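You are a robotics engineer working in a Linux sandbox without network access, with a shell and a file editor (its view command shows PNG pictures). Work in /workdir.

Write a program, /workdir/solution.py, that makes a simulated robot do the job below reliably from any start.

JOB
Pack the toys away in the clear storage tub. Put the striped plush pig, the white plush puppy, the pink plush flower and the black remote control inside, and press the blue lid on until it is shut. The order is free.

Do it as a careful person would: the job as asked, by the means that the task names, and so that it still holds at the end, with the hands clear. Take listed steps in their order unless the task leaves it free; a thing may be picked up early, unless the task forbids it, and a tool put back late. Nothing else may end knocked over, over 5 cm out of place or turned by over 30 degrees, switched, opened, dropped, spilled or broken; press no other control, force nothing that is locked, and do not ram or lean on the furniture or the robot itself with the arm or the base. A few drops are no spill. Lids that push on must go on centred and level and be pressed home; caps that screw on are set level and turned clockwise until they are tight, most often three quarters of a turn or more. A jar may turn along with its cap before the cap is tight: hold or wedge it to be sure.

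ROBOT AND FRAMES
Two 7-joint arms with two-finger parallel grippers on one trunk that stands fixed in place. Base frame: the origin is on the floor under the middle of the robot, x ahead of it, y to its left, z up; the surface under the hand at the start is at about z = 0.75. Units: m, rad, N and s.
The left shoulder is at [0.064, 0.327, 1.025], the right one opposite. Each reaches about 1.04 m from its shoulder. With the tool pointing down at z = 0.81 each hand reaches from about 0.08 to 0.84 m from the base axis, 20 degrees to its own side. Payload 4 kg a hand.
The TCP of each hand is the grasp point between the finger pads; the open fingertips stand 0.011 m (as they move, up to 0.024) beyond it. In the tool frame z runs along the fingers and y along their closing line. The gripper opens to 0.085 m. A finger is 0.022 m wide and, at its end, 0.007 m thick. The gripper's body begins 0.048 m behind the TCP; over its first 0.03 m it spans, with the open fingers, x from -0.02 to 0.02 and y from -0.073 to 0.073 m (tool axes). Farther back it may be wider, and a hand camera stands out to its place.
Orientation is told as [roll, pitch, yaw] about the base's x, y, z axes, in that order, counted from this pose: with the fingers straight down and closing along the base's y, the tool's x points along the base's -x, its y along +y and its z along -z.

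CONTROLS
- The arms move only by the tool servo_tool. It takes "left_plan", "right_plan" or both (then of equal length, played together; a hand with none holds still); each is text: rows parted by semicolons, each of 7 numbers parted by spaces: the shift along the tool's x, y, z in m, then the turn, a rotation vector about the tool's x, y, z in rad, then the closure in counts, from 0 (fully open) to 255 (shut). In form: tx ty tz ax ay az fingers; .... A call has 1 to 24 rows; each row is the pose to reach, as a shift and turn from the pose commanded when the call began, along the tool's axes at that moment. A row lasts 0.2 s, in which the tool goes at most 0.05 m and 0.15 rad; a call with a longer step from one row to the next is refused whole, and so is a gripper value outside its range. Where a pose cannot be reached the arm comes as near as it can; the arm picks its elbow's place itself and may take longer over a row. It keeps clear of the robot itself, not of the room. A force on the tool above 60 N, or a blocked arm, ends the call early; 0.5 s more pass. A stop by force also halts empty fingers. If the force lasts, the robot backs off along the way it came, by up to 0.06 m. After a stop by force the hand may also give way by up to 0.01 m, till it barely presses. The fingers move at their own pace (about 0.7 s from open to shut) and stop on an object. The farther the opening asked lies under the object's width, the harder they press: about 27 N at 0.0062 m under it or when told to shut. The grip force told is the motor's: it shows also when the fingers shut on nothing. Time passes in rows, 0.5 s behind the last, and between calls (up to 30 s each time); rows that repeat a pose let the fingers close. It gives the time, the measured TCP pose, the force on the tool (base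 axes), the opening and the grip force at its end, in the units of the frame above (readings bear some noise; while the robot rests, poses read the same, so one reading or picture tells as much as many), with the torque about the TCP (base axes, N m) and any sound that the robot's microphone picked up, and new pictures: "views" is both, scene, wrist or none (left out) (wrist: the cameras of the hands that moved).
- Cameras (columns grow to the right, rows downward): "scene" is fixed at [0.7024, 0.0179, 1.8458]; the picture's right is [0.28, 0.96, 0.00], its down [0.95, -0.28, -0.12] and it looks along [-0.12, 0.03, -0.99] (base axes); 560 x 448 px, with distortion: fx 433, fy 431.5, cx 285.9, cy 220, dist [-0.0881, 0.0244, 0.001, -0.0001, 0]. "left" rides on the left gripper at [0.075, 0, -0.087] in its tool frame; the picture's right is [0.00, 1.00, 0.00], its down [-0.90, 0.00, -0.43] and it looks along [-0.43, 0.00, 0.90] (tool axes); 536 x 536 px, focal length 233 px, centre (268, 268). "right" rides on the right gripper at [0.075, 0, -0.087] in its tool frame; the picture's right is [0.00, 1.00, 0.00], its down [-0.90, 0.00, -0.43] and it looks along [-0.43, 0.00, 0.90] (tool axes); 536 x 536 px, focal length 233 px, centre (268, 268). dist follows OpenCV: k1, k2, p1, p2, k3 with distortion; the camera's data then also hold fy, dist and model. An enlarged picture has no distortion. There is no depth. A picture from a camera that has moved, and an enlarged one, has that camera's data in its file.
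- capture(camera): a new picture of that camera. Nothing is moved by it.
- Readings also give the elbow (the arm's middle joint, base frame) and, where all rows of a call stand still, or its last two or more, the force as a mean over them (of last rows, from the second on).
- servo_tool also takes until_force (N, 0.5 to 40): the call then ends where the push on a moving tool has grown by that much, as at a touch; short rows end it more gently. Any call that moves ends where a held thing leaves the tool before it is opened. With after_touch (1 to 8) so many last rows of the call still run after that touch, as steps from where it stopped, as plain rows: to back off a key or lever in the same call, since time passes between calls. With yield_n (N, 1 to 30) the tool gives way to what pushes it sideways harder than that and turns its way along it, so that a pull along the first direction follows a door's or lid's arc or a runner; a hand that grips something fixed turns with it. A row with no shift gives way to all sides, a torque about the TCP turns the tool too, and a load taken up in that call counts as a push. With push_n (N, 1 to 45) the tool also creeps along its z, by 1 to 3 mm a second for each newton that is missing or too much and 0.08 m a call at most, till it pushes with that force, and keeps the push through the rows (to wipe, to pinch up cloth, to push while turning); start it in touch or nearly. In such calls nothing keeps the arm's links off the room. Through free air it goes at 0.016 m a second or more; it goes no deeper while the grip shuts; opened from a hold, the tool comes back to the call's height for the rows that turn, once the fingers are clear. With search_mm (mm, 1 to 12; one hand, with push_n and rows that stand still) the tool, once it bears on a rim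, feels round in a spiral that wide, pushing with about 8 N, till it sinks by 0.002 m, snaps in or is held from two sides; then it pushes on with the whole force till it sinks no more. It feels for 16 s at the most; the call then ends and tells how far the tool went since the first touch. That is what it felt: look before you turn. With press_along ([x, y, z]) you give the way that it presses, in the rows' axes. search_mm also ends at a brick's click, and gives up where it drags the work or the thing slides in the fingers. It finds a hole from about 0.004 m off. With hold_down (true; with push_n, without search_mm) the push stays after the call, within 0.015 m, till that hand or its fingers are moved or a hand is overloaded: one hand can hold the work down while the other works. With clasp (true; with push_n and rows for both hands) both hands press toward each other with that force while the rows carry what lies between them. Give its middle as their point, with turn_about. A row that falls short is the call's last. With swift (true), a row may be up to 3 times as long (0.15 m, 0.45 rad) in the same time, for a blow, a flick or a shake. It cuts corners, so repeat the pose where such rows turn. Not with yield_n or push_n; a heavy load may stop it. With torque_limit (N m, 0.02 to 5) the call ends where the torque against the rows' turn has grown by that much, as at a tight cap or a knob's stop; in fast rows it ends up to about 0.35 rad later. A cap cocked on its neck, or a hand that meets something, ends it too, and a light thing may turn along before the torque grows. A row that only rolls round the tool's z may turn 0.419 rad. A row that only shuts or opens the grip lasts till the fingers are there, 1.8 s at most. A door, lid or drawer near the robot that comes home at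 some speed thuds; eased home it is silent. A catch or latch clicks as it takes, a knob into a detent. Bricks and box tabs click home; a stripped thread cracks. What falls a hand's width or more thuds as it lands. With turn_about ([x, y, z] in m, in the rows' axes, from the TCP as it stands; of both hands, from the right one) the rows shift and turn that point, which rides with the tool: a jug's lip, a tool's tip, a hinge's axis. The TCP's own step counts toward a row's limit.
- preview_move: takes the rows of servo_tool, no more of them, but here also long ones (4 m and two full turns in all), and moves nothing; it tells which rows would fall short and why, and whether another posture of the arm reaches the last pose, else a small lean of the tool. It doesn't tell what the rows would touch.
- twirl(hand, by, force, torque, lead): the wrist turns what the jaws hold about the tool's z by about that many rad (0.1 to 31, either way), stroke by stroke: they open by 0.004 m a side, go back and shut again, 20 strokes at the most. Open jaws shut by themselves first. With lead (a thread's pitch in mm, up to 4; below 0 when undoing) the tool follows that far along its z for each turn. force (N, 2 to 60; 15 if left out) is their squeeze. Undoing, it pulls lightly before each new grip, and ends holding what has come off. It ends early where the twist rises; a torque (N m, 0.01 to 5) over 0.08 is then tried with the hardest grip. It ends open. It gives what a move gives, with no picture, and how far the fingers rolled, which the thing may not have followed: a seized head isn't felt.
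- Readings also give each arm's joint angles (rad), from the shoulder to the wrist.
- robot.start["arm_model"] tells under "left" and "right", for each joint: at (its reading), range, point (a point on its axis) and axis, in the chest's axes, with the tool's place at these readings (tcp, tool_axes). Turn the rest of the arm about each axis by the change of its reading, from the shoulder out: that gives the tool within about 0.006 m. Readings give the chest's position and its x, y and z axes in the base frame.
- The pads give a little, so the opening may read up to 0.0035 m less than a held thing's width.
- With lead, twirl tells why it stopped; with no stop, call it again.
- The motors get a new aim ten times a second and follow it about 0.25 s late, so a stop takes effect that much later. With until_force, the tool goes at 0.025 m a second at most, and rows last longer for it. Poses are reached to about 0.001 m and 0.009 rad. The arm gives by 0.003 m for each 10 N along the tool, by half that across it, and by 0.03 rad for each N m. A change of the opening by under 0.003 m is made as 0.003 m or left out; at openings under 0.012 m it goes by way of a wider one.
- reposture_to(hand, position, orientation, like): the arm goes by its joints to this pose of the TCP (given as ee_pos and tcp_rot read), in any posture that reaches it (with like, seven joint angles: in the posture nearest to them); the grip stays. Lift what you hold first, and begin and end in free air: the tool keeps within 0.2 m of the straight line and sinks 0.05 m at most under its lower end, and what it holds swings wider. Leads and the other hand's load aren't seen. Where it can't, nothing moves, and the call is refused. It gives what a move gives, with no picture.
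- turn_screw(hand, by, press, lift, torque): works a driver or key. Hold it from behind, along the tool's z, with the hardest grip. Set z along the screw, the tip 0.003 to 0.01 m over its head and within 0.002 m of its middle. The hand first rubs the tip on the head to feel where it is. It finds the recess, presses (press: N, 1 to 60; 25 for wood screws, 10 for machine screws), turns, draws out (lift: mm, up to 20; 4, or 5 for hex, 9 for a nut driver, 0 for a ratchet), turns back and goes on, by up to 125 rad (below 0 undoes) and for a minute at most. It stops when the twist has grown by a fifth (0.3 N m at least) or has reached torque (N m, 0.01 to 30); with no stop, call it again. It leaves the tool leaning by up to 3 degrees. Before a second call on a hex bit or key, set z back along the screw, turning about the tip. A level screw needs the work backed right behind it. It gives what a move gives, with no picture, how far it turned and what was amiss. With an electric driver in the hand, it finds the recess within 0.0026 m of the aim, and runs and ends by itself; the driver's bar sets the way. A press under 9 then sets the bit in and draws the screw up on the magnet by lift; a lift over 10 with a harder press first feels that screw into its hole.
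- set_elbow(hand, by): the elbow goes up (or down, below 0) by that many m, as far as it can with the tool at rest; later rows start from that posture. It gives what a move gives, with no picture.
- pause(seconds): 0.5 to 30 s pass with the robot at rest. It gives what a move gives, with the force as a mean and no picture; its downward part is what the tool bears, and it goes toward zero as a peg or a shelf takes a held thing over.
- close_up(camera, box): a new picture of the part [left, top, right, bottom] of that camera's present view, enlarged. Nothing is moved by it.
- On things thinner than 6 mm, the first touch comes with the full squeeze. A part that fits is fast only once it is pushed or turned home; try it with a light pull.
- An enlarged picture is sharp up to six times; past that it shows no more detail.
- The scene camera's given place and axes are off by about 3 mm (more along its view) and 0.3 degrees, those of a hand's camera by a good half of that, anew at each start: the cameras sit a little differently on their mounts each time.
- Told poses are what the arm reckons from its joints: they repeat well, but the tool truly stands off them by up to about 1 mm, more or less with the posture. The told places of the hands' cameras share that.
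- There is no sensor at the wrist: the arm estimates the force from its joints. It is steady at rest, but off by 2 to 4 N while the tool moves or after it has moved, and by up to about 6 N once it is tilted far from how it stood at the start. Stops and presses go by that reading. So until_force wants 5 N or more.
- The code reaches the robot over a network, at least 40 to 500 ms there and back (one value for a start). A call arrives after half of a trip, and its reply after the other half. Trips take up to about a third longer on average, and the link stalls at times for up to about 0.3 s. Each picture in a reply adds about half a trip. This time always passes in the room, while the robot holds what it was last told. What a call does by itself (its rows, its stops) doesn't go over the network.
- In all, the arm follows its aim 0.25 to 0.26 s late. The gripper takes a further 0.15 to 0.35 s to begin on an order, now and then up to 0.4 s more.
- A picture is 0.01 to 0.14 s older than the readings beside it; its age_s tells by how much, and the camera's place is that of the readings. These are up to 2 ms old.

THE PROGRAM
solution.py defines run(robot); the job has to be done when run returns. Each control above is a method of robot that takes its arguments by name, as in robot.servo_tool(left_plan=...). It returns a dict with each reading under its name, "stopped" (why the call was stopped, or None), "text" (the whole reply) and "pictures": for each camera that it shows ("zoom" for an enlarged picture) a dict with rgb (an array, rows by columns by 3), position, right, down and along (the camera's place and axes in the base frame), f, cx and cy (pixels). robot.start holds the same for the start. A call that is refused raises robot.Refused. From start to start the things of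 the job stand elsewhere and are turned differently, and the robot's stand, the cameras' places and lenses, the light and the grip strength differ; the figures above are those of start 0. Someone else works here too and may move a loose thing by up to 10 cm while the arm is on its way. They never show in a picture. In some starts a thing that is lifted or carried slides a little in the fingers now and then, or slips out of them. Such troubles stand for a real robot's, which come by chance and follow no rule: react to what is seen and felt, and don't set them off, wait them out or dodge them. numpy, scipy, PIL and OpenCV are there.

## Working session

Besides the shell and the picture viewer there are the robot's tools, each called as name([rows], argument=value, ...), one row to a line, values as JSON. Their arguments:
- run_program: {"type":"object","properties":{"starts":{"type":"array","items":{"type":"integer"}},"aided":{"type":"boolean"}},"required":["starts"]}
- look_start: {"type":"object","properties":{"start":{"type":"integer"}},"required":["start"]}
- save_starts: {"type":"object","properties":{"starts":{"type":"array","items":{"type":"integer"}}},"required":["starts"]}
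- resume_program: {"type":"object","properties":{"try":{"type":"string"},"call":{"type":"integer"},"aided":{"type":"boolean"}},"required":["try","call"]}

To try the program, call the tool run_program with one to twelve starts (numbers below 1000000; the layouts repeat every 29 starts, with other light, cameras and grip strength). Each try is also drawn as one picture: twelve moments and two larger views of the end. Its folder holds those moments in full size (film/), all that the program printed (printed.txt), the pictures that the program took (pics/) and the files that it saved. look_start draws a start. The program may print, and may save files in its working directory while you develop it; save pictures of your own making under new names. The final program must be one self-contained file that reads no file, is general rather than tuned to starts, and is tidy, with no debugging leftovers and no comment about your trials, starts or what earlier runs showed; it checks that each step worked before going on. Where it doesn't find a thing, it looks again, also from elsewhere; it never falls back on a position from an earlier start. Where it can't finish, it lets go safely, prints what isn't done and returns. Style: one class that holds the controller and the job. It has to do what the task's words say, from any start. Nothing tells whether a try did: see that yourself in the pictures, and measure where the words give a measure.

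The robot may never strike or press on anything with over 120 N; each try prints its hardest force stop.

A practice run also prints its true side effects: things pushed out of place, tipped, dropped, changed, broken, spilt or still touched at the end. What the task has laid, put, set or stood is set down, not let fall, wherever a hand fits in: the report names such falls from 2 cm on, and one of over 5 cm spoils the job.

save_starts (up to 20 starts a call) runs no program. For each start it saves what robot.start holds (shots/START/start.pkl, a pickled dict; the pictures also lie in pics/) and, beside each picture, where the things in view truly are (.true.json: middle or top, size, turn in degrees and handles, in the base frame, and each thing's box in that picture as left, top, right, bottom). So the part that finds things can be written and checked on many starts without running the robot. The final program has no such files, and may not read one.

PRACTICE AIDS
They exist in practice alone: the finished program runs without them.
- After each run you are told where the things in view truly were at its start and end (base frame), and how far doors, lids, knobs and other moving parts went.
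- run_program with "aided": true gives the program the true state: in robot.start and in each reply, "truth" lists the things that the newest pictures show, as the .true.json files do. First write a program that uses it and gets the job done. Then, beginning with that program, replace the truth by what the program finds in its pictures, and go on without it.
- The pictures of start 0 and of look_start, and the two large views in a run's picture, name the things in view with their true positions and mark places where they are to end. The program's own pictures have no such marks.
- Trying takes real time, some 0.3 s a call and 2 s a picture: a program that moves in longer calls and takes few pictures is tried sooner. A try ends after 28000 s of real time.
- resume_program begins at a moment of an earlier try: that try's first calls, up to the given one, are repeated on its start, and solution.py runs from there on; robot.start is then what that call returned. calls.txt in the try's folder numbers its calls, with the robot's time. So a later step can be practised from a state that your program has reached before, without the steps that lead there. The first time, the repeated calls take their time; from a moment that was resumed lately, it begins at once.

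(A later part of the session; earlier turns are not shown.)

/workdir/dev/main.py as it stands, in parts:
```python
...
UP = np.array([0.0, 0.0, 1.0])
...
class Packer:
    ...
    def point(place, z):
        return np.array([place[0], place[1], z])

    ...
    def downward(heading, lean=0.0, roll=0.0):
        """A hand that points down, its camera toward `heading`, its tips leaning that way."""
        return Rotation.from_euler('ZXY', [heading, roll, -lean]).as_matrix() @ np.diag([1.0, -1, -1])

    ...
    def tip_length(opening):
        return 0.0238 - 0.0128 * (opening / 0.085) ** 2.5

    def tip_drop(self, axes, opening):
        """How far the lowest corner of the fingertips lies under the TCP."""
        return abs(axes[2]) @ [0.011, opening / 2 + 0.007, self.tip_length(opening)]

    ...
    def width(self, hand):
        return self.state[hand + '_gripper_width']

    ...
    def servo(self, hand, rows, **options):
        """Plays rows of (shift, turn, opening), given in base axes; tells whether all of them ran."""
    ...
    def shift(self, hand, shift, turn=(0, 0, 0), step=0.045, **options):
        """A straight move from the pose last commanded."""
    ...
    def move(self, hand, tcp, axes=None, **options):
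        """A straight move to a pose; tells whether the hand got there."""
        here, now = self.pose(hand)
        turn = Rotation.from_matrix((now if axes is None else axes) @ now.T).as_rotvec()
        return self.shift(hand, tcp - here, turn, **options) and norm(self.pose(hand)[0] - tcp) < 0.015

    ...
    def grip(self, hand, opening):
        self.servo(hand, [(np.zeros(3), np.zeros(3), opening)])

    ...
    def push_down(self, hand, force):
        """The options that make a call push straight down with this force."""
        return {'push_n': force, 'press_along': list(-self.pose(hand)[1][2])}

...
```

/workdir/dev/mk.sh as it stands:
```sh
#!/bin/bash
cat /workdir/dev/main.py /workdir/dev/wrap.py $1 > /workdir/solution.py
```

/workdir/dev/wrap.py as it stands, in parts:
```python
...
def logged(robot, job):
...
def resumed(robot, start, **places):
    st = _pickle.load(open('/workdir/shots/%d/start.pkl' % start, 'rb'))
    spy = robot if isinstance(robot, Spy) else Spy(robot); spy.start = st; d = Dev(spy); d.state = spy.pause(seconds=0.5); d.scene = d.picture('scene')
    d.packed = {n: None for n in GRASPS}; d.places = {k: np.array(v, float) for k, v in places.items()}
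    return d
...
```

View /workdir/v/a.png

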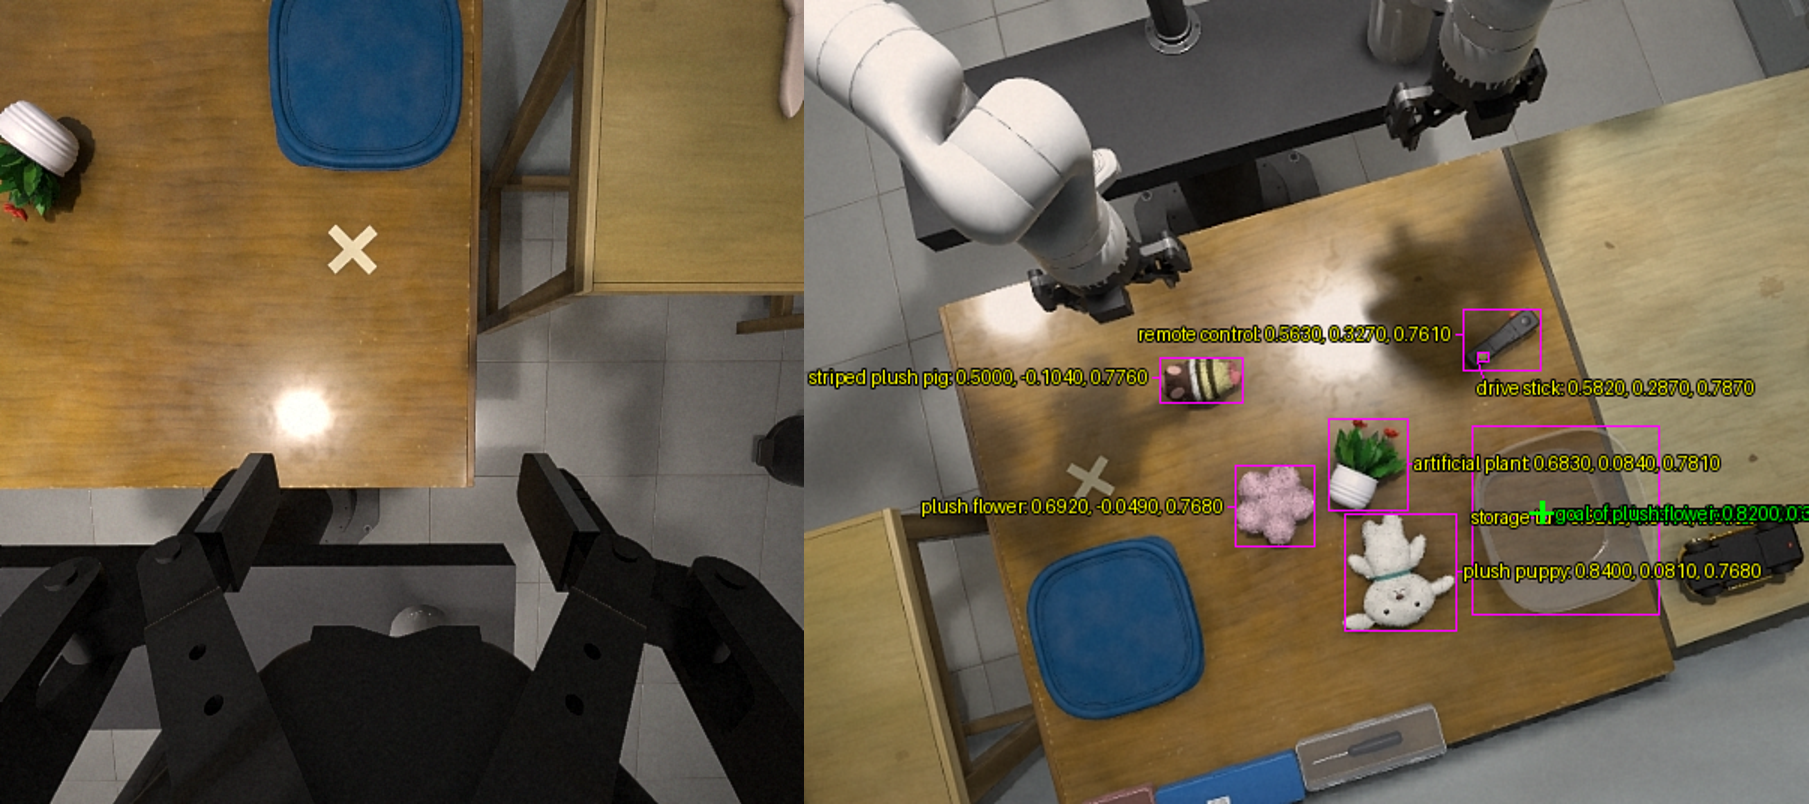

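```bash
cd /workdir; cat > dev/r1.py <<'EOF'
def job(spy):
    d=resumed(spy,8,tub=[0.6962,0.3682,0.4498])
    d.grip('right',0)
    def drag(way,heading,lean,off=(0,0),force=12,step=0.018):
        spy.capture(camera='right'); t=spy.T['_lid']; c=np.array(t['centre']); way=np.array([*way,0.])
        ax=d.downward(heading,lean); tcp=d.point(c[:2]+off,0.761+d.tip_drop(ax,0))-d.tip_length(0)*d.point(ax[:,2],0)
        d.move('right',tcp+0.04*UP,ax); d.grip('right',0); d.move('right',tcp+0.01*UP,ax); d.shift('right',-0.025*UP,step=0.003,until_force=6)
        d.servo('right',[(np.zeros(3),np.zeros(3),0)]*4,**d.push_down('right',force))
        d.shift('right',way,step=step,**d.push_down('right',force)); F=d.state['right_contact_force']; q=d.state['right_joint angles']; st=d.state['stopped']
        d.shift('right',0.04*UP); spy.capture(camera='right'); u=spy.T['_lid']
        R.append('drag %s off %s F %d: from %s yaw %d moved %s yaw %d F %s q6 %.1f %s'%(way[:2],off,force,c[:2],t['yaw'],(np.array(u['centre'])-c)[:2],u['yaw']-t['yaw'],F,q[5],(st or '')[:40]))
    def push(dist):
        spy.capture(camera='right'); t=spy.T['_lid']; c=np.array(t['centre'])
        ax=d.downward(np.pi/2,0.0); tcp=d.point(c[:2]+[0,0.115+0.011+0.01],0.7535+d.tip_drop(ax,0.085))
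        d.move('right',tcp+0.05*UP,ax); d.grip('right',0.085); d.move('right',tcp,ax,step=0.01)
        d.shift('right',[0,-dist-0.01,0],step=0.01); F=d.state['right_contact_force']; q=d.state['right_joint angles']; st=d.state['stopped']
        d.shift('right',[0,0.005,0.04]); spy.capture(camera='right'); u=spy.T['_lid']
        R.append('push %s: from %s yaw %d moved %s yaw %d F %s q6 %.1f %s'%(dist,c[:2],t['yaw'],(np.array(u['centre'])-c)[:2],u['yaw']-t['yaw'],F,q[5],(st or '')[:40]))
    def back():
        spy.capture(camera='right'); c=np.array(spy.T['_lid']['centre'])
        drag(np.array([0.47,-0.365])-c[:2],0,0.0)
    back()
    for k in range(2):
        drag((0,-0.07),0,0.0,off=(0,0.075),force=10); back()
        push(0.07); back()
    drag((0,-0.07),0,0.0,off=(0,0.06),force=7); back()
    drag((0,-0.07),0,0.0,off=(0,0.0),force=12); back()
R=[]
def run(robot):
    logged(robot,job); print('\n'.join(R))
EOF
dev/mk.sh /workdir/dev/r1.py
```

```text
(no output)
```

resume_program(try="036_start8", call=92, aided=true)

```text
start 8: the program ran to its end; ended at 386 s after 123 calls; force stops 0; side effects: none; picture: runs/038_start8/film.png
truly, at the start (base frame, m): remote control middle [0.469, 0.166, 0.761], turned 34.0 degrees; storage tub top [0.698, 0.371, 0.753], turned -154.0 degrees; striped plush pig middle [0.5, -0.154, 0.776]; storage tub middle [0.698, 0.371, 0.802], turned -154.0 degrees; plush puppy middle [0.84, 0.031, 0.768]; plush flower middle [0.692, -0.099, 0.768]; drive stick middle [0.503, 0.194, 0.787], turned to -0.0 degrees (shut 0.0, open 25.0); light button middle [0.449, 0.13, 0.764], slid to -0.0 (shut 0.0, open 0.003)
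truly, at the end (base frame, m): remote control middle [0.716, 0.326, 0.764], turned 24.0 degrees; striped plush pig middle [0.692, 0.314, 0.802]; storage tub middle [0.698, 0.371, 0.802], turned -154.0 degrees; plush puppy middle [0.711, 0.388, 0.799]; plush flower middle [0.682, 0.392, 0.77]; tub lid middle [0.477, -0.426, 0.755], turned -74.0 degrees; artificial plant middle [0.683, 0.034, 0.781], turned -129.0 degrees
truly, parts that move: drive stick turns from 0 (shut) to 25 (open) degrees: -0 at the start, -0 to -0 on the way, -0 at the end; light button slides from 0 (shut) to 3 (open) mm: -0 at the start, -0 to -0 on the way, -0 at the end
picks 0 surveys 0 drags 0 lost 0 short 0 | 
drag [0.062 0.003] off (0, 0) F 12: from [ 0.408 -0.368] yaw -90 moved [0.061 0.003] yaw -1 F [-3.9, -1.1, 12.7] q6 0.5 
drag [ 0.   -0.07] off (0, 0.075) F 10: from [ 0.469 -0.365] yaw -91 moved [-0.001 -0.063] yaw -2 F [0.0, 3.8, 10.3] q6 0.5 
drag [0.002 0.063] off (0, 0) F 12: from [ 0.468 -0.428] yaw -93 moved [0.003 0.036] yaw -1 F [0.3, -10.3, 12.3] q6 0.5 
push 0.07: from [ 0.471 -0.392] yaw -94 moved [ 0.006 -0.069] yaw 3 F [-0.1, 1.3, 1.5] q6 0.5 
drag [-0.007  0.096] off (0, 0) F 12: from [ 0.477 -0.461] yaw -91 moved [-0.007  0.09 ] yaw -12 F [-0.2, -3.6, 12.9] q6 0.5 
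drag [ 0.   -0.07] off (0, 0.075) F 10: from [ 0.47  -0.371] yaw -103 moved [ 0.004 -0.062] yaw 2 F [1.3, 4.7, 12.1] q6 0.5 
drag [-0.004  0.068] off (0, 0) F 12: from [ 0.474 -0.433] yaw -101 moved [-0.004  0.067] yaw 2 F [1.4, -5.2, 14.4] q6 0.5 
push 0.07: from [ 0.47  -0.366] yaw -99 moved [ 0.01  -0.069] yaw 6 F [1.0, 2.2, 0.9] q6 0.5 
drag [-0.01  0.07] off (0, 0) F 12: from [ 0.48  -0.435] yaw -93 moved [-0.009  0.068] yaw 0 F [0.4, -5.9, 11.5] q6 0.5 
drag [ 0.   -0.07] off (0, 0.06) F 7: from [ 0.471 -0.367] yaw -93 moved [ 0.002 -0.069] yaw 0 F [-0.8, 4.2, 7.4] q6 0.5 
drag [-0.003  0.071] off (0, 0) F 12: from [ 0.473 -0.436] yaw -93 moved [0.001 0.06 ] yaw 6 F [2.1, -9.4, 11.0] q6 0.5 
drag [ 0.   -0.07] off (0, 0.0) F 12: from [ 0.474 -0.376] yaw -87 moved [ 0.001 -0.063] yaw 14 F [1.3, 4.2, 11.4] q6 0.6 
drag [-0.005  0.074] off (0, 0) F 12: from [ 0.475 -0.439] yaw -73 moved [0.002 0.013] yaw -1 F [0.0, -8.4, 12.8] q6 0.5
```

```bash
cd /workdir; grep -n "left the tool" -B6 -A4 runs/036_start10/printed.txt | cut -c1-260 | head -24; cat > dev/r1.py <<'EOF'
def job(spy):
    d=resumed(spy,8,tub=[0.6962,0.3682,0.4498])
    def drag(goal,turn,lean,opening=0.085,force=12,step=0.018):
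        spy.capture(camera='right'); t=spy.T['_lid']; c=np.array(t['centre']); way=np.array([*goal,c[2]])-c
        ax=d.downward(-turn/2,lean); tcp=d.point(c,0.761+d.tip_drop(ax,opening))-d.tip_length(opening)*d.point(ax[:,2],0)
        d.opening['right']=opening
        d.move('right',tcp+0.04*UP,ax); d.move('right',tcp+0.01*UP,ax); d.shift('right',-0.025*UP,step=0.003,until_force=6)
        d.servo('right',[(np.zeros(3),np.zeros(3),opening)]*4,**d.push_down('right',force))
        d.shift('right',way,turn*UP,step=step,**d.push_down('right',force)); F=d.state['right_contact_force']; q=d.state['right_joint angles']; st=d.state['stopped']; w=d.width('right')
        d.shift('right',0.04*UP); spy.capture(camera='right'); u=spy.T['_lid']
        R.append('drag %s turn %d lean %.2f open %.3f: miss %s turned %d F %s w %s q6 %.1f %s'%(way[:2],np.degrees(turn),lean,opening,np.array(u['centre'])[:2]-goal,u['yaw']-t['yaw'],F,w,q[5],(st or '')[:40]))
    drag((0.49,-0.33),0,-0.1)
    drag((0.72,-0.33),0.7,0.0)
    drag((0.42,-0.34),-0.78,-0.1)
    drag((0.76,-0.33),-0.4,0.1,0.065)
    drag((0.47,-0.34),0.78,0.1,0.065)
    drag((0.47,-0.34),0.78,-0.15,0.065)
    drag((0.80,-0.33),0.3,0.2,0.05)
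    drag((0.5,-0.34),-0.6,0.2,0.05)
R=[]
def run(robot):
    logged(robot,job); print('\n'.join(R))
EOF
dev/mk.sh /workdir/dev/r1.py
```

```text
38-== find_tub []
39-[15] 55s repos l [0.6382, 0.2956, 1.0003] w 0.0308 F [-1.6, -2.1, -0.1] [0.0 0.4 -0.0 1.6 0.0 0.7 0.0] e1.41 
40-    ~ remote [0.452, -0.025, 0.973] -> [0.649, 0.295, 0.983] yaw 176.0 tilt 14 top None
41-[16] capture {'camera': 'left'} 
42-    cand tub 0.37[0.791 0.285 0.105] 0.16[0.735 0.273 0.314] err mm [-0.5  0.5] 1.0 deg
43-    trace tub 0.58 [0.791  0.2847 0.0983] err mm [-1.   0.7] 0.6 deg
44:[17] 57s servo l [0.787, 0.2537, 0.9612] w 0.0 F [-0.8, -2.2, 2.1]  ['heard: thud', 'stopped in row 4 (left hand): the held thing left the tool; the commanded pose is now the measured one']
45-    ~ remote [0.649, 0.295, 0.983] -> [0.774, 0.254, 0.764] yaw 177.0 tilt 0 top None
46-[18] 58s servo l [0.7943, 0.2476, 0.9] w 0.0 F [-0.3, 0.1, 1.0]  
47-[19] 60s servo l [0.7801, 0.2571, 0.9695] w 0.0 F [0.3, -0.4, 3.1]  
48-== pick ['remote']
```

resume_program(try="036_start8", call=92, aided=true)

```text
start 8: the program ran to its end; ended at 327 s after 66 calls; force stops 0; side effects: none; picture: runs/039_start8/film.png
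truly, at the start (base frame, m): remote control middle [0.469, 0.166, 0.761], turned 34.0 degrees; storage tub top [0.698, 0.371, 0.753], turned -154.0 degrees; striped plush pig middle [0.5, -0.154, 0.776]; storage tub middle [0.698, 0.371, 0.802], turned -154.0 degrees; plush puppy middle [0.84, 0.031, 0.768]; plush flower middle [0.692, -0.099, 0.768]; drive stick middle [0.503, 0.194, 0.787], turned to -0.0 degrees (shut 0.0, open 25.0); light button middle [0.449, 0.13, 0.764], slid to -0.0 (shut 0.0, open 0.003)
truly, at the end (base frame, m): remote control middle [0.716, 0.326, 0.764], turned 24.0 degrees; striped plush pig middle [0.692, 0.314, 0.802]; storage tub middle [0.698, 0.371, 0.802], turned -154.0 degrees; plush puppy middle [0.711, 0.388, 0.799]; plush flower middle [0.682, 0.392, 0.77]; tub lid middle [0.497, -0.34, 0.755], turned -91.0 degrees; artificial plant middle [0.683, 0.034, 0.781], turned -129.0 degrees
truly, parts that move: drive stick turns from 0 (shut) to 25 (open) degrees: -0 at the start, -0 to -0 on the way, -0 at the end; light button slides from 0 (shut) to 3 (open) mm: -0 at the start, -0 to -0 on the way, -0 at the end; blue pencil case lid turns from 0 (shut) to 115 (open) degrees: -0 at the start, -0 to -0 on the way, -0 at the end; clear pencil case lid turns from 0 (shut) to 115 (open) degrees: -0 at the start, -0 to -0 on the way, -0 at the end
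picks 0 surveys 0 drags 0 lost 2 short 0 | 
drag [0.082 0.038] turn 0 lean -0.10 open 0.085: miss [ 0.    -0.001] turned 0 F [-4.7, -3.0, 12.1] w 0.0854 q6 0.7 
drag [0.23  0.001] turn 40 lean 0.00 open 0.085: miss [0. 0.] turned 40 F [-5.2, 0.4, 11.1] w 0.0854 q6 1.1 
drag [-0.3  -0.01] turn -44 lean -0.10 open 0.085: miss [-0.003  0.001] turned -44 F [6.4, 0.7, 12.5] w 0.0854 q6 0.5 
drag [0.343 0.009] turn -22 lean 0.10 open 0.065: miss [ 0.    -0.002] turned -22 F [-5.0, -0.2, 11.4] w 0.0659 q6 1.1 
drag [-0.29  -0.008] turn 44 lean 0.10 open 0.065: miss [-0.001  0.003] turned 42 F [7.4, -0.2, 12.1] w 0.0636 q6 0.4 
drag [ 0.001 -0.003] turn 44 lean -0.15 open 0.065: miss [-0.001  0.003] turned 0 F [1.6, -0.1, -2.1] w 0.0624 q6 0.8 stopped in row 3 (right hand): the held 
drag [0.331 0.007] turn 17 lean 0.20 open 0.050: miss [0.    0.003] turned 17 F [-1.4, -1.0, 10.4] w 0.0464 q6 1.0 
drag [-0.3   -0.013] turn -34 lean 0.20 open 0.050: miss [-0.003  0.   ] turned -34 F [5.6, 0.4, 12.3] w 0.0507 q6 0.2
```

```bash
cd /workdir; grep -n "60 N\|above 60\|force on the tool" runs/036_start4/printed.txt | grep -v TOUCH | cut -c1-300; n=$(grep -n "== find_edges" runs/036_start4/printed.txt | cut -d: -f1); sed -n "$n,+62p" runs/036_start4/printed.txt | grep -v "capture\|close_up\|cand \|trace" | cut -c1-190 | tail -32
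```

```text
227:[117] 276s servo r [0.3565, -0.3871, 0.7861] w 0.0 F [-0.4, -0.6, -0.4] [-0.4 0.5 -0.3 2.4 0.6 0.2 -0.4] e1.39 ['stops so far: 1, the hardest at 60 N', 'stopped in row 4 (right hand): the force on the tool passed its limit at 60 N (the readings are from after the stop); the commanded pose is ']
229:[118] 277s servo r [0.3566, -0.3861, 0.8265] w 0.0 F [0.9, -2.4, -1.1] [-0.6 0.4 -0.5 2.4 0.5 0.4 -0.2] e1.41 ['stops so far: 1, the hardest at 60 N']
230:[119] 279s servo r [0.3564, -0.3861, 0.8264] w 0.0851 F [0.5, -2.2, -0.9] [-0.6 0.4 -0.5 2.4 0.5 0.4 -0.2] e1.41 ['stops so far: 1, the hardest at 60 N']
231:[120] 281s servo r [0.3451, -0.3876, 0.9699] w 0.0851 F [-0.8, -1.0, 1.1] [-1.0 0.0 -0.8 2.1 -0.0 0.9 0.3] e1.45 ['stops so far: 1, the hardest at 60 N']
232:[121] 284s repos r [0.3421, -0.3888, 0.9554] w 0.0851 F [-0.7, -1.5, 1.1] [-0.5 0.0 -0.3 2.2 -0.0 0.9 0.0] e1.45 ['stops so far: 1, the hardest at 60 N']
237:[123] 287s servo r [0.3403, -0.3886, 0.9708] w 0.0851 F [-1.6, -1.9, -0.6] [-0.5 -0.0 -0.3 2.1 -0.0 0.9 0.0] e1.45 ['stops so far: 1, the hardest at 60 N']
238:[124] 289s repos r [0.3468, -0.329, 0.9562] w 0.0851 F [-1.3, -1.7, 1.3] [-0.4 0.0 -0.4 2.2 0.0 0.9 0.0] e1.45 ['stops so far: 1, the hardest at 60 N']
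244:[126] 292s servo r [0.3468, -0.3291, 0.956] w 0.0 F [-1.5, -1.7, 0.9] [-0.4 0.0 -0.4 2.2 0.0 0.9 0.0] e1.45 ['stops so far: 1, the hardest at 60 N']
245:[127] 294s servo r [0.3599, -0.3263, 0.7978] w 0.0 F [0.1, -1.8, 0.1] [-0.1 0.4 -0.2 2.4 0.4 0.2 -0.4] e1.41 ['stops so far: 1, the hardest at 60 N']
247:[129] 299s servo r [0.3607, -0.3267, 0.7859] w 0.0 F [-2.0, -1.7, 11.4] [-0.1 0.5 -0.1 2.4 0.4 0.2 -0.4] e1.40 ['stops so far: 1, the hardest at 60 N']
248:[130] 300s servo r [0.3562, -0.3916, 0.7858] w 0.0 F [1.0, 2.9, 11.4] [-0.4 0.5 -0.2 2.4 0.5 0.2 -0.2] e1.40 ['stops so far: 1, the hardest at 60 N']
250:[131] 302s servo r [0.355, -0.3925, 0.822] w 0.0 F [-0.9, -1.3, -1.0] [-0.5 0.4 -0.4 2.4 0.4 0.3 -0.1] e1.42 ['stops so far: 1, the hardest at 60 N']
251:[132] 304s servo r [0.3551, -0.3925, 0.8217] w 0.0851 F [-1.3, -1.2, -0.7] [-0.5 0.4 -0.4 2.4 0.4 0.3 -0.1] e1.41 ['stops so far: 1, the hardest at 60 N']
252:[133] 306s servo r [0.3431, -0.3929, 0.97] w 0.0851 F [0.0, -1.1, 0.2] [-0.8 0.0 -0.6 2.1 -0.0 0.9 0.3] e1.45 ['stops so far: 1, the hardest at 60 N']
253:[134] 309s repos r [0.342, -0.3899, 0.9554] w 0.0851 F [0.4, -0.7, 0.9] [-0.8 0.0 -0.6 2.2 0.0 0.9 0.0] e1.45 ['stops so far: 1, the hardest at 60 N']
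261:[136] 320s repos r [0.2546, -0.5279, 0.9455] w 0.0851 F [2.2, 2.6, -0.1] [-1.5 1.0 0.1 1.8 2.4 -1.8 1.5] e1.25 ['stops so far: 1, the hardest at 60 N']
262:[137] 322s servo r [0.2547, -0.5273, 0.7545] w 0.0405 F [1.1, 4.0, -0.6] [-1.5 1.5 0.1 1.6 2.4 -1.7 1.6] e1.06 ['stops so far: 1, the hardest at 60 N']
268:[139] 326s servo r [0.282, -0.491, 0.7566] w 0.0405 F [0.9, 3.0, 0.0] [-1.4 1.5 0.1 1.7 2.4 -1.6 1.6] e1.07 ['stops so far: 1, the hardest at 60 N']
269:[140] 328s servo r [0.2821, -0.491, 0.7565] w 0.0108 F [0.5, 3.2, 1.0] [-1.4 1.5 0.1 1.7 2.4 -1.6 1.6] e1.07 ['stops so far: 1, the hardest at 60 N']
270:[141] 329s servo r [0.2823, -0.491, 0.7863] w 0.0108 F [0.5, 3.8, -1.7] [-1.4 1.4 0.1 1.8 2.4 -1.6 1.6] e1.10 ['stops so far: 1, the hardest at 60 N']
274:[142] 331s servo r [0.3116, -0.3908, 0.9063] w 0.0108 F [1.4, 2.9, -0.8] [-1.4 1.1 -0.0 2.2 2.3 -1.4 1.7] e1.22 ['stops so far: 1, the hardest at 60 N']
276:[143] 334s servo r [0.55, -0.25, 0.9614] w 0.0108 F [-0.4, 4.6, -1.6] [-0.8 1.0 -0.4 1.9 1.8 -1.3 1.3] e1.25 ['stops so far: 1, the hardest at 60 N']
278:[144] 338s servo r [0.5557, 0.327, 0.9564] w 0.0108 F [0.1, 3.9, -2.7] [0.3 1.2 -0.7 1.4 0.9 -0.7 1.6] e1.17 ['stops so far: 1, the hardest at 60 N']
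280:[145] 340s servo r [0.5588, 0.3277, 0.8701] w 0.0108 F [0.5, 4.7, -1.3] [0.4 1.4 -0.6 1.3 1.0 -0.8 1.6] e1.10 ['stops so far: 1, the hardest at 60 N']
287:[147] 342s servo r [0.5586, 0.3333, 0.8586] w 0.0103 F [-0.2, 4.2, 0.8] [0.4 1.4 -0.6 1.3 1.0 -0.8 1.6] e1.08 ['stops so far: 1, the hardest at 60 N']
293:[149] 344s servo r [0.5575, 0.3286, 0.8576] w 0.0108 F [-1.8, 5.0, 1.9] [0.4 1.4 -0.6 1.3 1.0 -0.8 1.6] e1.08 ['stops so far: 1, the hardest at 60 N']
299:[151] 346s servo r [0.5586, 0.328, 0.8557] w 0.0113 F [-2.8, 5.1, 2.8] [0.4 1.4 -0.6 1.3 1.0 -0.8 1.6] e1.08 ['stops so far: 1, the hardest at 60 N']
300:[152] 349s servo r [0.5591, 0.3279, 0.8561] w 0.0308 F [-1.2, 4.3, -1.8] [0.4 1.4 -0.6 1.3 1.0 -0.8 1.6] e1.08 ['stops so far: 1, the hardest at 60 N']
301:[153] 351s servo r [0.5511, 0.2866, 0.8536] w 0.0308 F [1.5, 5.4, -2.3] [0.3 1.4 -0.6 1.4 1.0 -0.9 1.6] e1.10 ['stops so far: 1, the hardest at 60 N']
303:[154] 353s servo r [0.5509, 0.2869, 0.8531] w 0.0 F [1.4, 5.3, -2.2] [0.3 1.4 -0.6 1.4 1.0 -0.9 1.6] e1.10 ['stops so far: 1, the hardest at 60 N']
304:[155] 356s servo r [0.5583, 0.3238, 0.8551] w 0.0 F [-0.1, 3.3, -0.1] [0.4 1.4 -0.6 1.3 1.0 -0.8 1.6] e1.09 ['stops so far: 1, the hardest at 60 N']
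311:[157] 358s servo r [0.5601, 0.3335, 0.8545] w 0.0 F [-0.7, 3.7, -1.1] [0.4 1.4 -0.6 1.3 1.0 -0.8 1.6] e1.08 ['stops so far: 1, the hardest at 60 N']
313:[158] 360s servo r [0.5533, 0.3037, 0.8553] w 0.0 F [0.9, 5.9, -0.9] [0.3 1.4 -0.6 1.4 1.0 -0.9 1.6] e1.09 ['stops so far: 1, the hardest at 60 N']
314:[159] 362s servo r [0.5531, 0.3041, 0.9697] w 0.0 F [-1.3, 3.8, -1.7] [0.3 1.2 -0.7 1.5 1.0 -0.8 1.5] e1.18 ['stops so far: 1, the hardest at 60 N']
319:[161] 372s repos r [0.2003, -0.6499, 1.1] w 0.0 F [-0.1, 0.0, -1.9] [-1.1 0.1 0.0 1.6 0.0 1.5 -0.0] e1.44 ['stops so far: 1, the hardest at 60 N']
321:[162] 376s repos l [0.589, 0.4803, 0.9847] w 0.0616 F [-0.5, 0.2, 0.9] [-0.3 0.5 -0.0 1.3 0.0 1.2 0.0] e1.38 ['stops so far: 1, the hardest at 60 N']
322:[163] 378s servo l [0.5888, 0.4806, 0.9851] w 0.0 F [-0.4, 0.2, 0.9]  ['stops so far: 1, the hardest at 60 N']
323:[164] 379s servo l [0.5918, 0.4821, 0.9045] w 0.0 F [-0.7, 0.1, 0.4]  ['stops so far: 1, the hardest at 60 N']
325:[166] 385s servo l [0.5922, 0.4823, 0.8859] w 0.0 F [-3.4, -1.4, 10.3]  ['stops so far: 1, the hardest at 60 N']
326:[167] 387s servo l [0.5922, 0.4823, 0.8859] w 0.0 F [-3.8, -1.9, 15.9]  ['stops so far: 1, the hardest at 60 N']
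327:[168] 390s servo l [0.5923, 0.4824, 0.8858] w 0.0 F [-5.7, -2.3, 22.0]  ['stops so far: 1, the hardest at 60 N']
328:[169] 391s servo l [0.5915, 0.4817, 0.9222] w 0.0 F [0.5, -0.2, 0.2]  ['stops so far: 1, the hardest at 60 N']
329:[170] 392s servo l [0.5876, 0.4808, 0.9692] w 0.0 F [1.0, -0.4, 0.2]  ['stops so far: 1, the hardest at 60 N']
[80] 204s servo r [0.7476, -0.3101, 0.786] w 0.0 F [-4.7, 1.0, 11.6] [0.0 1.1 0.0 0.9 -0.0 1.0 0.0] e1.22 
[81] 210s servo r [0.3656, -0.3142, 0.7859] w 0.0 F [5.0, -0.6, 14.2] [0.0 0.5 -0.0 2.4 0.0 0.1 -0.0] e1.40 
    ~ lid [0.75, -0.31, 0.755] -> [0.369, -0.314, 0.755] yaw -90.0 tilt 0 top None
[82] 211s servo r [0.3608, -0.3143, 0.8205] w 0.0 F [-0.6, -0.8, 0.3] [0.0 0.4 -0.0 2.4 0.0 0.3 -0.0] e1.42 
    ~ lid [0.369, -0.314, 0.755] -> [0.361, -0.315, 0.755] yaw -90.0 tilt 0 top None
[83] 213s servo r [0.361, -0.3143, 0.8201] w 0.0851 F [-0.3, -0.8, 0.1] [0.0 0.4 -0.0 2.4 0.0 0.3 -0.0] e1.42 
[84] 215s servo r [0.3485, -0.314, 0.9706] w 0.0851 F [0.0, -0.3, -0.7] [0.0 -0.0 -0.0 2.2 0.0 0.9 -0.0] e1.45 
[85] 216s repos r [0.3466, -0.3139, 0.9553] w 0.0851 F [0.3, -1.1, 0.4] [0.0 0.0 -0.0 2.2 -0.0 0.9 0.0] e1.45 
    take/turn [52.  0.] lay 77.0 bearing 57.0
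[87] 219s servo r [0.3464, -0.3139, 0.9554] w 0.0 F [0.4, -1.3, 1.0] [0.0 0.0 -0.0 2.2 -0.0 0.9 0.0] e1.45 
[88] 221s servo r [0.3586, -0.3144, 0.7986] w 0.0 F [-0.6, -1.1, 0.7] [0.0 0.4 -0.0 2.4 -0.0 0.2 0.0] e1.41 
[89] 224s servo r [0.3587, -0.3145, 0.7859] w 0.0 F [0.0, -1.0, 0.9] [0.0 0.5 -0.0 2.4 -0.0 0.1 0.0] e1.40 ['stopped in row 7 (right hand): TOUCH']
[90] 226s servo r [0.3587, -0.3144, 0.7858] w 0.0 F [-2.0, -1.4, 13.3] [0.0 0.5 -0.0 2.4 -0.0 0.1 0.0] e1.40 
[91] 228s servo r [0.3564, -0.3882, 0.7861] w 0.0 F [-0.5, 7.4, 12.4] [-0.3 0.5 -0.1 2.4 0.1 0.2 0.2] e1.40 
    ~ lid [0.361, -0.315, 0.755] -> [0.361, -0.323, 0.755] yaw -90.0 tilt 0 top None
[92] 229s servo r [0.3562, -0.3914, 0.8213] w 0.0 F [0.2, -0.4, 0.4] [-0.4 0.4 -0.1 2.4 0.1 0.3 0.2] e1.42 
[93] 231s servo r [0.356, -0.3912, 0.8212] w 0.0851 F [0.1, -0.6, 0.2] [-0.4 0.4 -0.1 2.4 0.1 0.3 0.2] e1.42 
[94] 233s servo r [0.3442, -0.3918, 0.97] w 0.0851 F [0.1, -0.5, 0.0] [-0.4 -0.0 -0.2 2.1 -0.0 0.9 0.3] e1.45 
[95] 236s repos r [0.342, -0.3876, 0.9551] w 0.0851 F [0.9, -2.6, 0.9] [-0.4 0.0 -0.2 2.2 -0.0 0.9 0.0] e1.45 
[97] 238s servo r [0.3405, -0.3876, 0.9714] w 0.0851 F [-0.9, -1.5, -0.4] [-0.4 -0.0 -0.2 2.2 -0.0 0.9 0.0] e1.44 
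[98] 240s repos r [0.3435, -0.3246, 0.9555] w 0.0851 F [1.3, -2.4, -0.2] [-0.3 0.0 -0.3 2.2 0.0 0.9 0.0] e1.45 
    take/turn [52.  0.] lay 77.0 bearing 57.0
[100] 243s servo r [0.3435, -0.3246, 0.9555] w 0.0 F [1.3, -2.4, -0.1] [-0.3 0.0 -0.3 2.2 0.0 0.9 0.0] e1.45 
[101] 245s servo r [0.3587, -0.3212, 0.7981] w 0.0 F [0.1, -1.1, 1.1] [-0.1 0.4 -0.1 2.4 0.3 0.2 -0.3] e1.41 
[102] 247s servo r [0.3589, -0.3213, 0.786] w 0.0 F [-0.1, -0.6, 1.3] [-0.1 0.5 -0.1 2.4 0.3 0.1 -0.3] e1.40 ['stopped in row 6 (right hand): TOUCH']
[103] 249s servo r [0.3589, -0.3213, 0.7859] w 0.0 F [-0.1, -1.1, 11.3] [-0.1 0.5 -0.1 2.4 0.3 0.1 -0.3] e1.40 
[104] 251s servo r [0.3558, -0.3865, 0.7858] w 0.0 F [-1.4, 10.5, 15.8] [-0.4 0.5 -0.2 2.4 0.4 0.2 -0.1] e1.40 
[105] 252s servo r [0.3555, -0.3908, 0.8212] w 0.0 F [0.2, -1.3, 0.3] [-0.5 0.4 -0.3 2.4 0.3 0.3 -0.1] e1.42 
[106] 254s servo r [0.3556, -0.3908, 0.8211] w 0.0851 F [0.1, -1.4, 0.4] [-0.5 0.4 -0.3 2.4 0.3 0.3 -0.1] e1.42 
[107] 256s servo r [0.3436, -0.3911, 0.9699] w 0.0851 F [0.0, -2.1, -1.0] [-0.8 -0.0 -0.5 2.1 -0.0 0.9 0.3] e1.45 
[108] 259s repos r [0.3421, -0.388, 0.9555] w 0.0851 F [0.3, -1.6, -0.8] [-0.7 0.0 -0.5 2.2 0.0 0.9 0.0] e1.45 
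[110] 261s servo r [0.3409, -0.388, 0.9703] w 0.0851 F [0.1, -1.2, -0.5] [-0.7 -0.0 -0.5 2.1 -0.0 0.9 0.0] e1.44 
```

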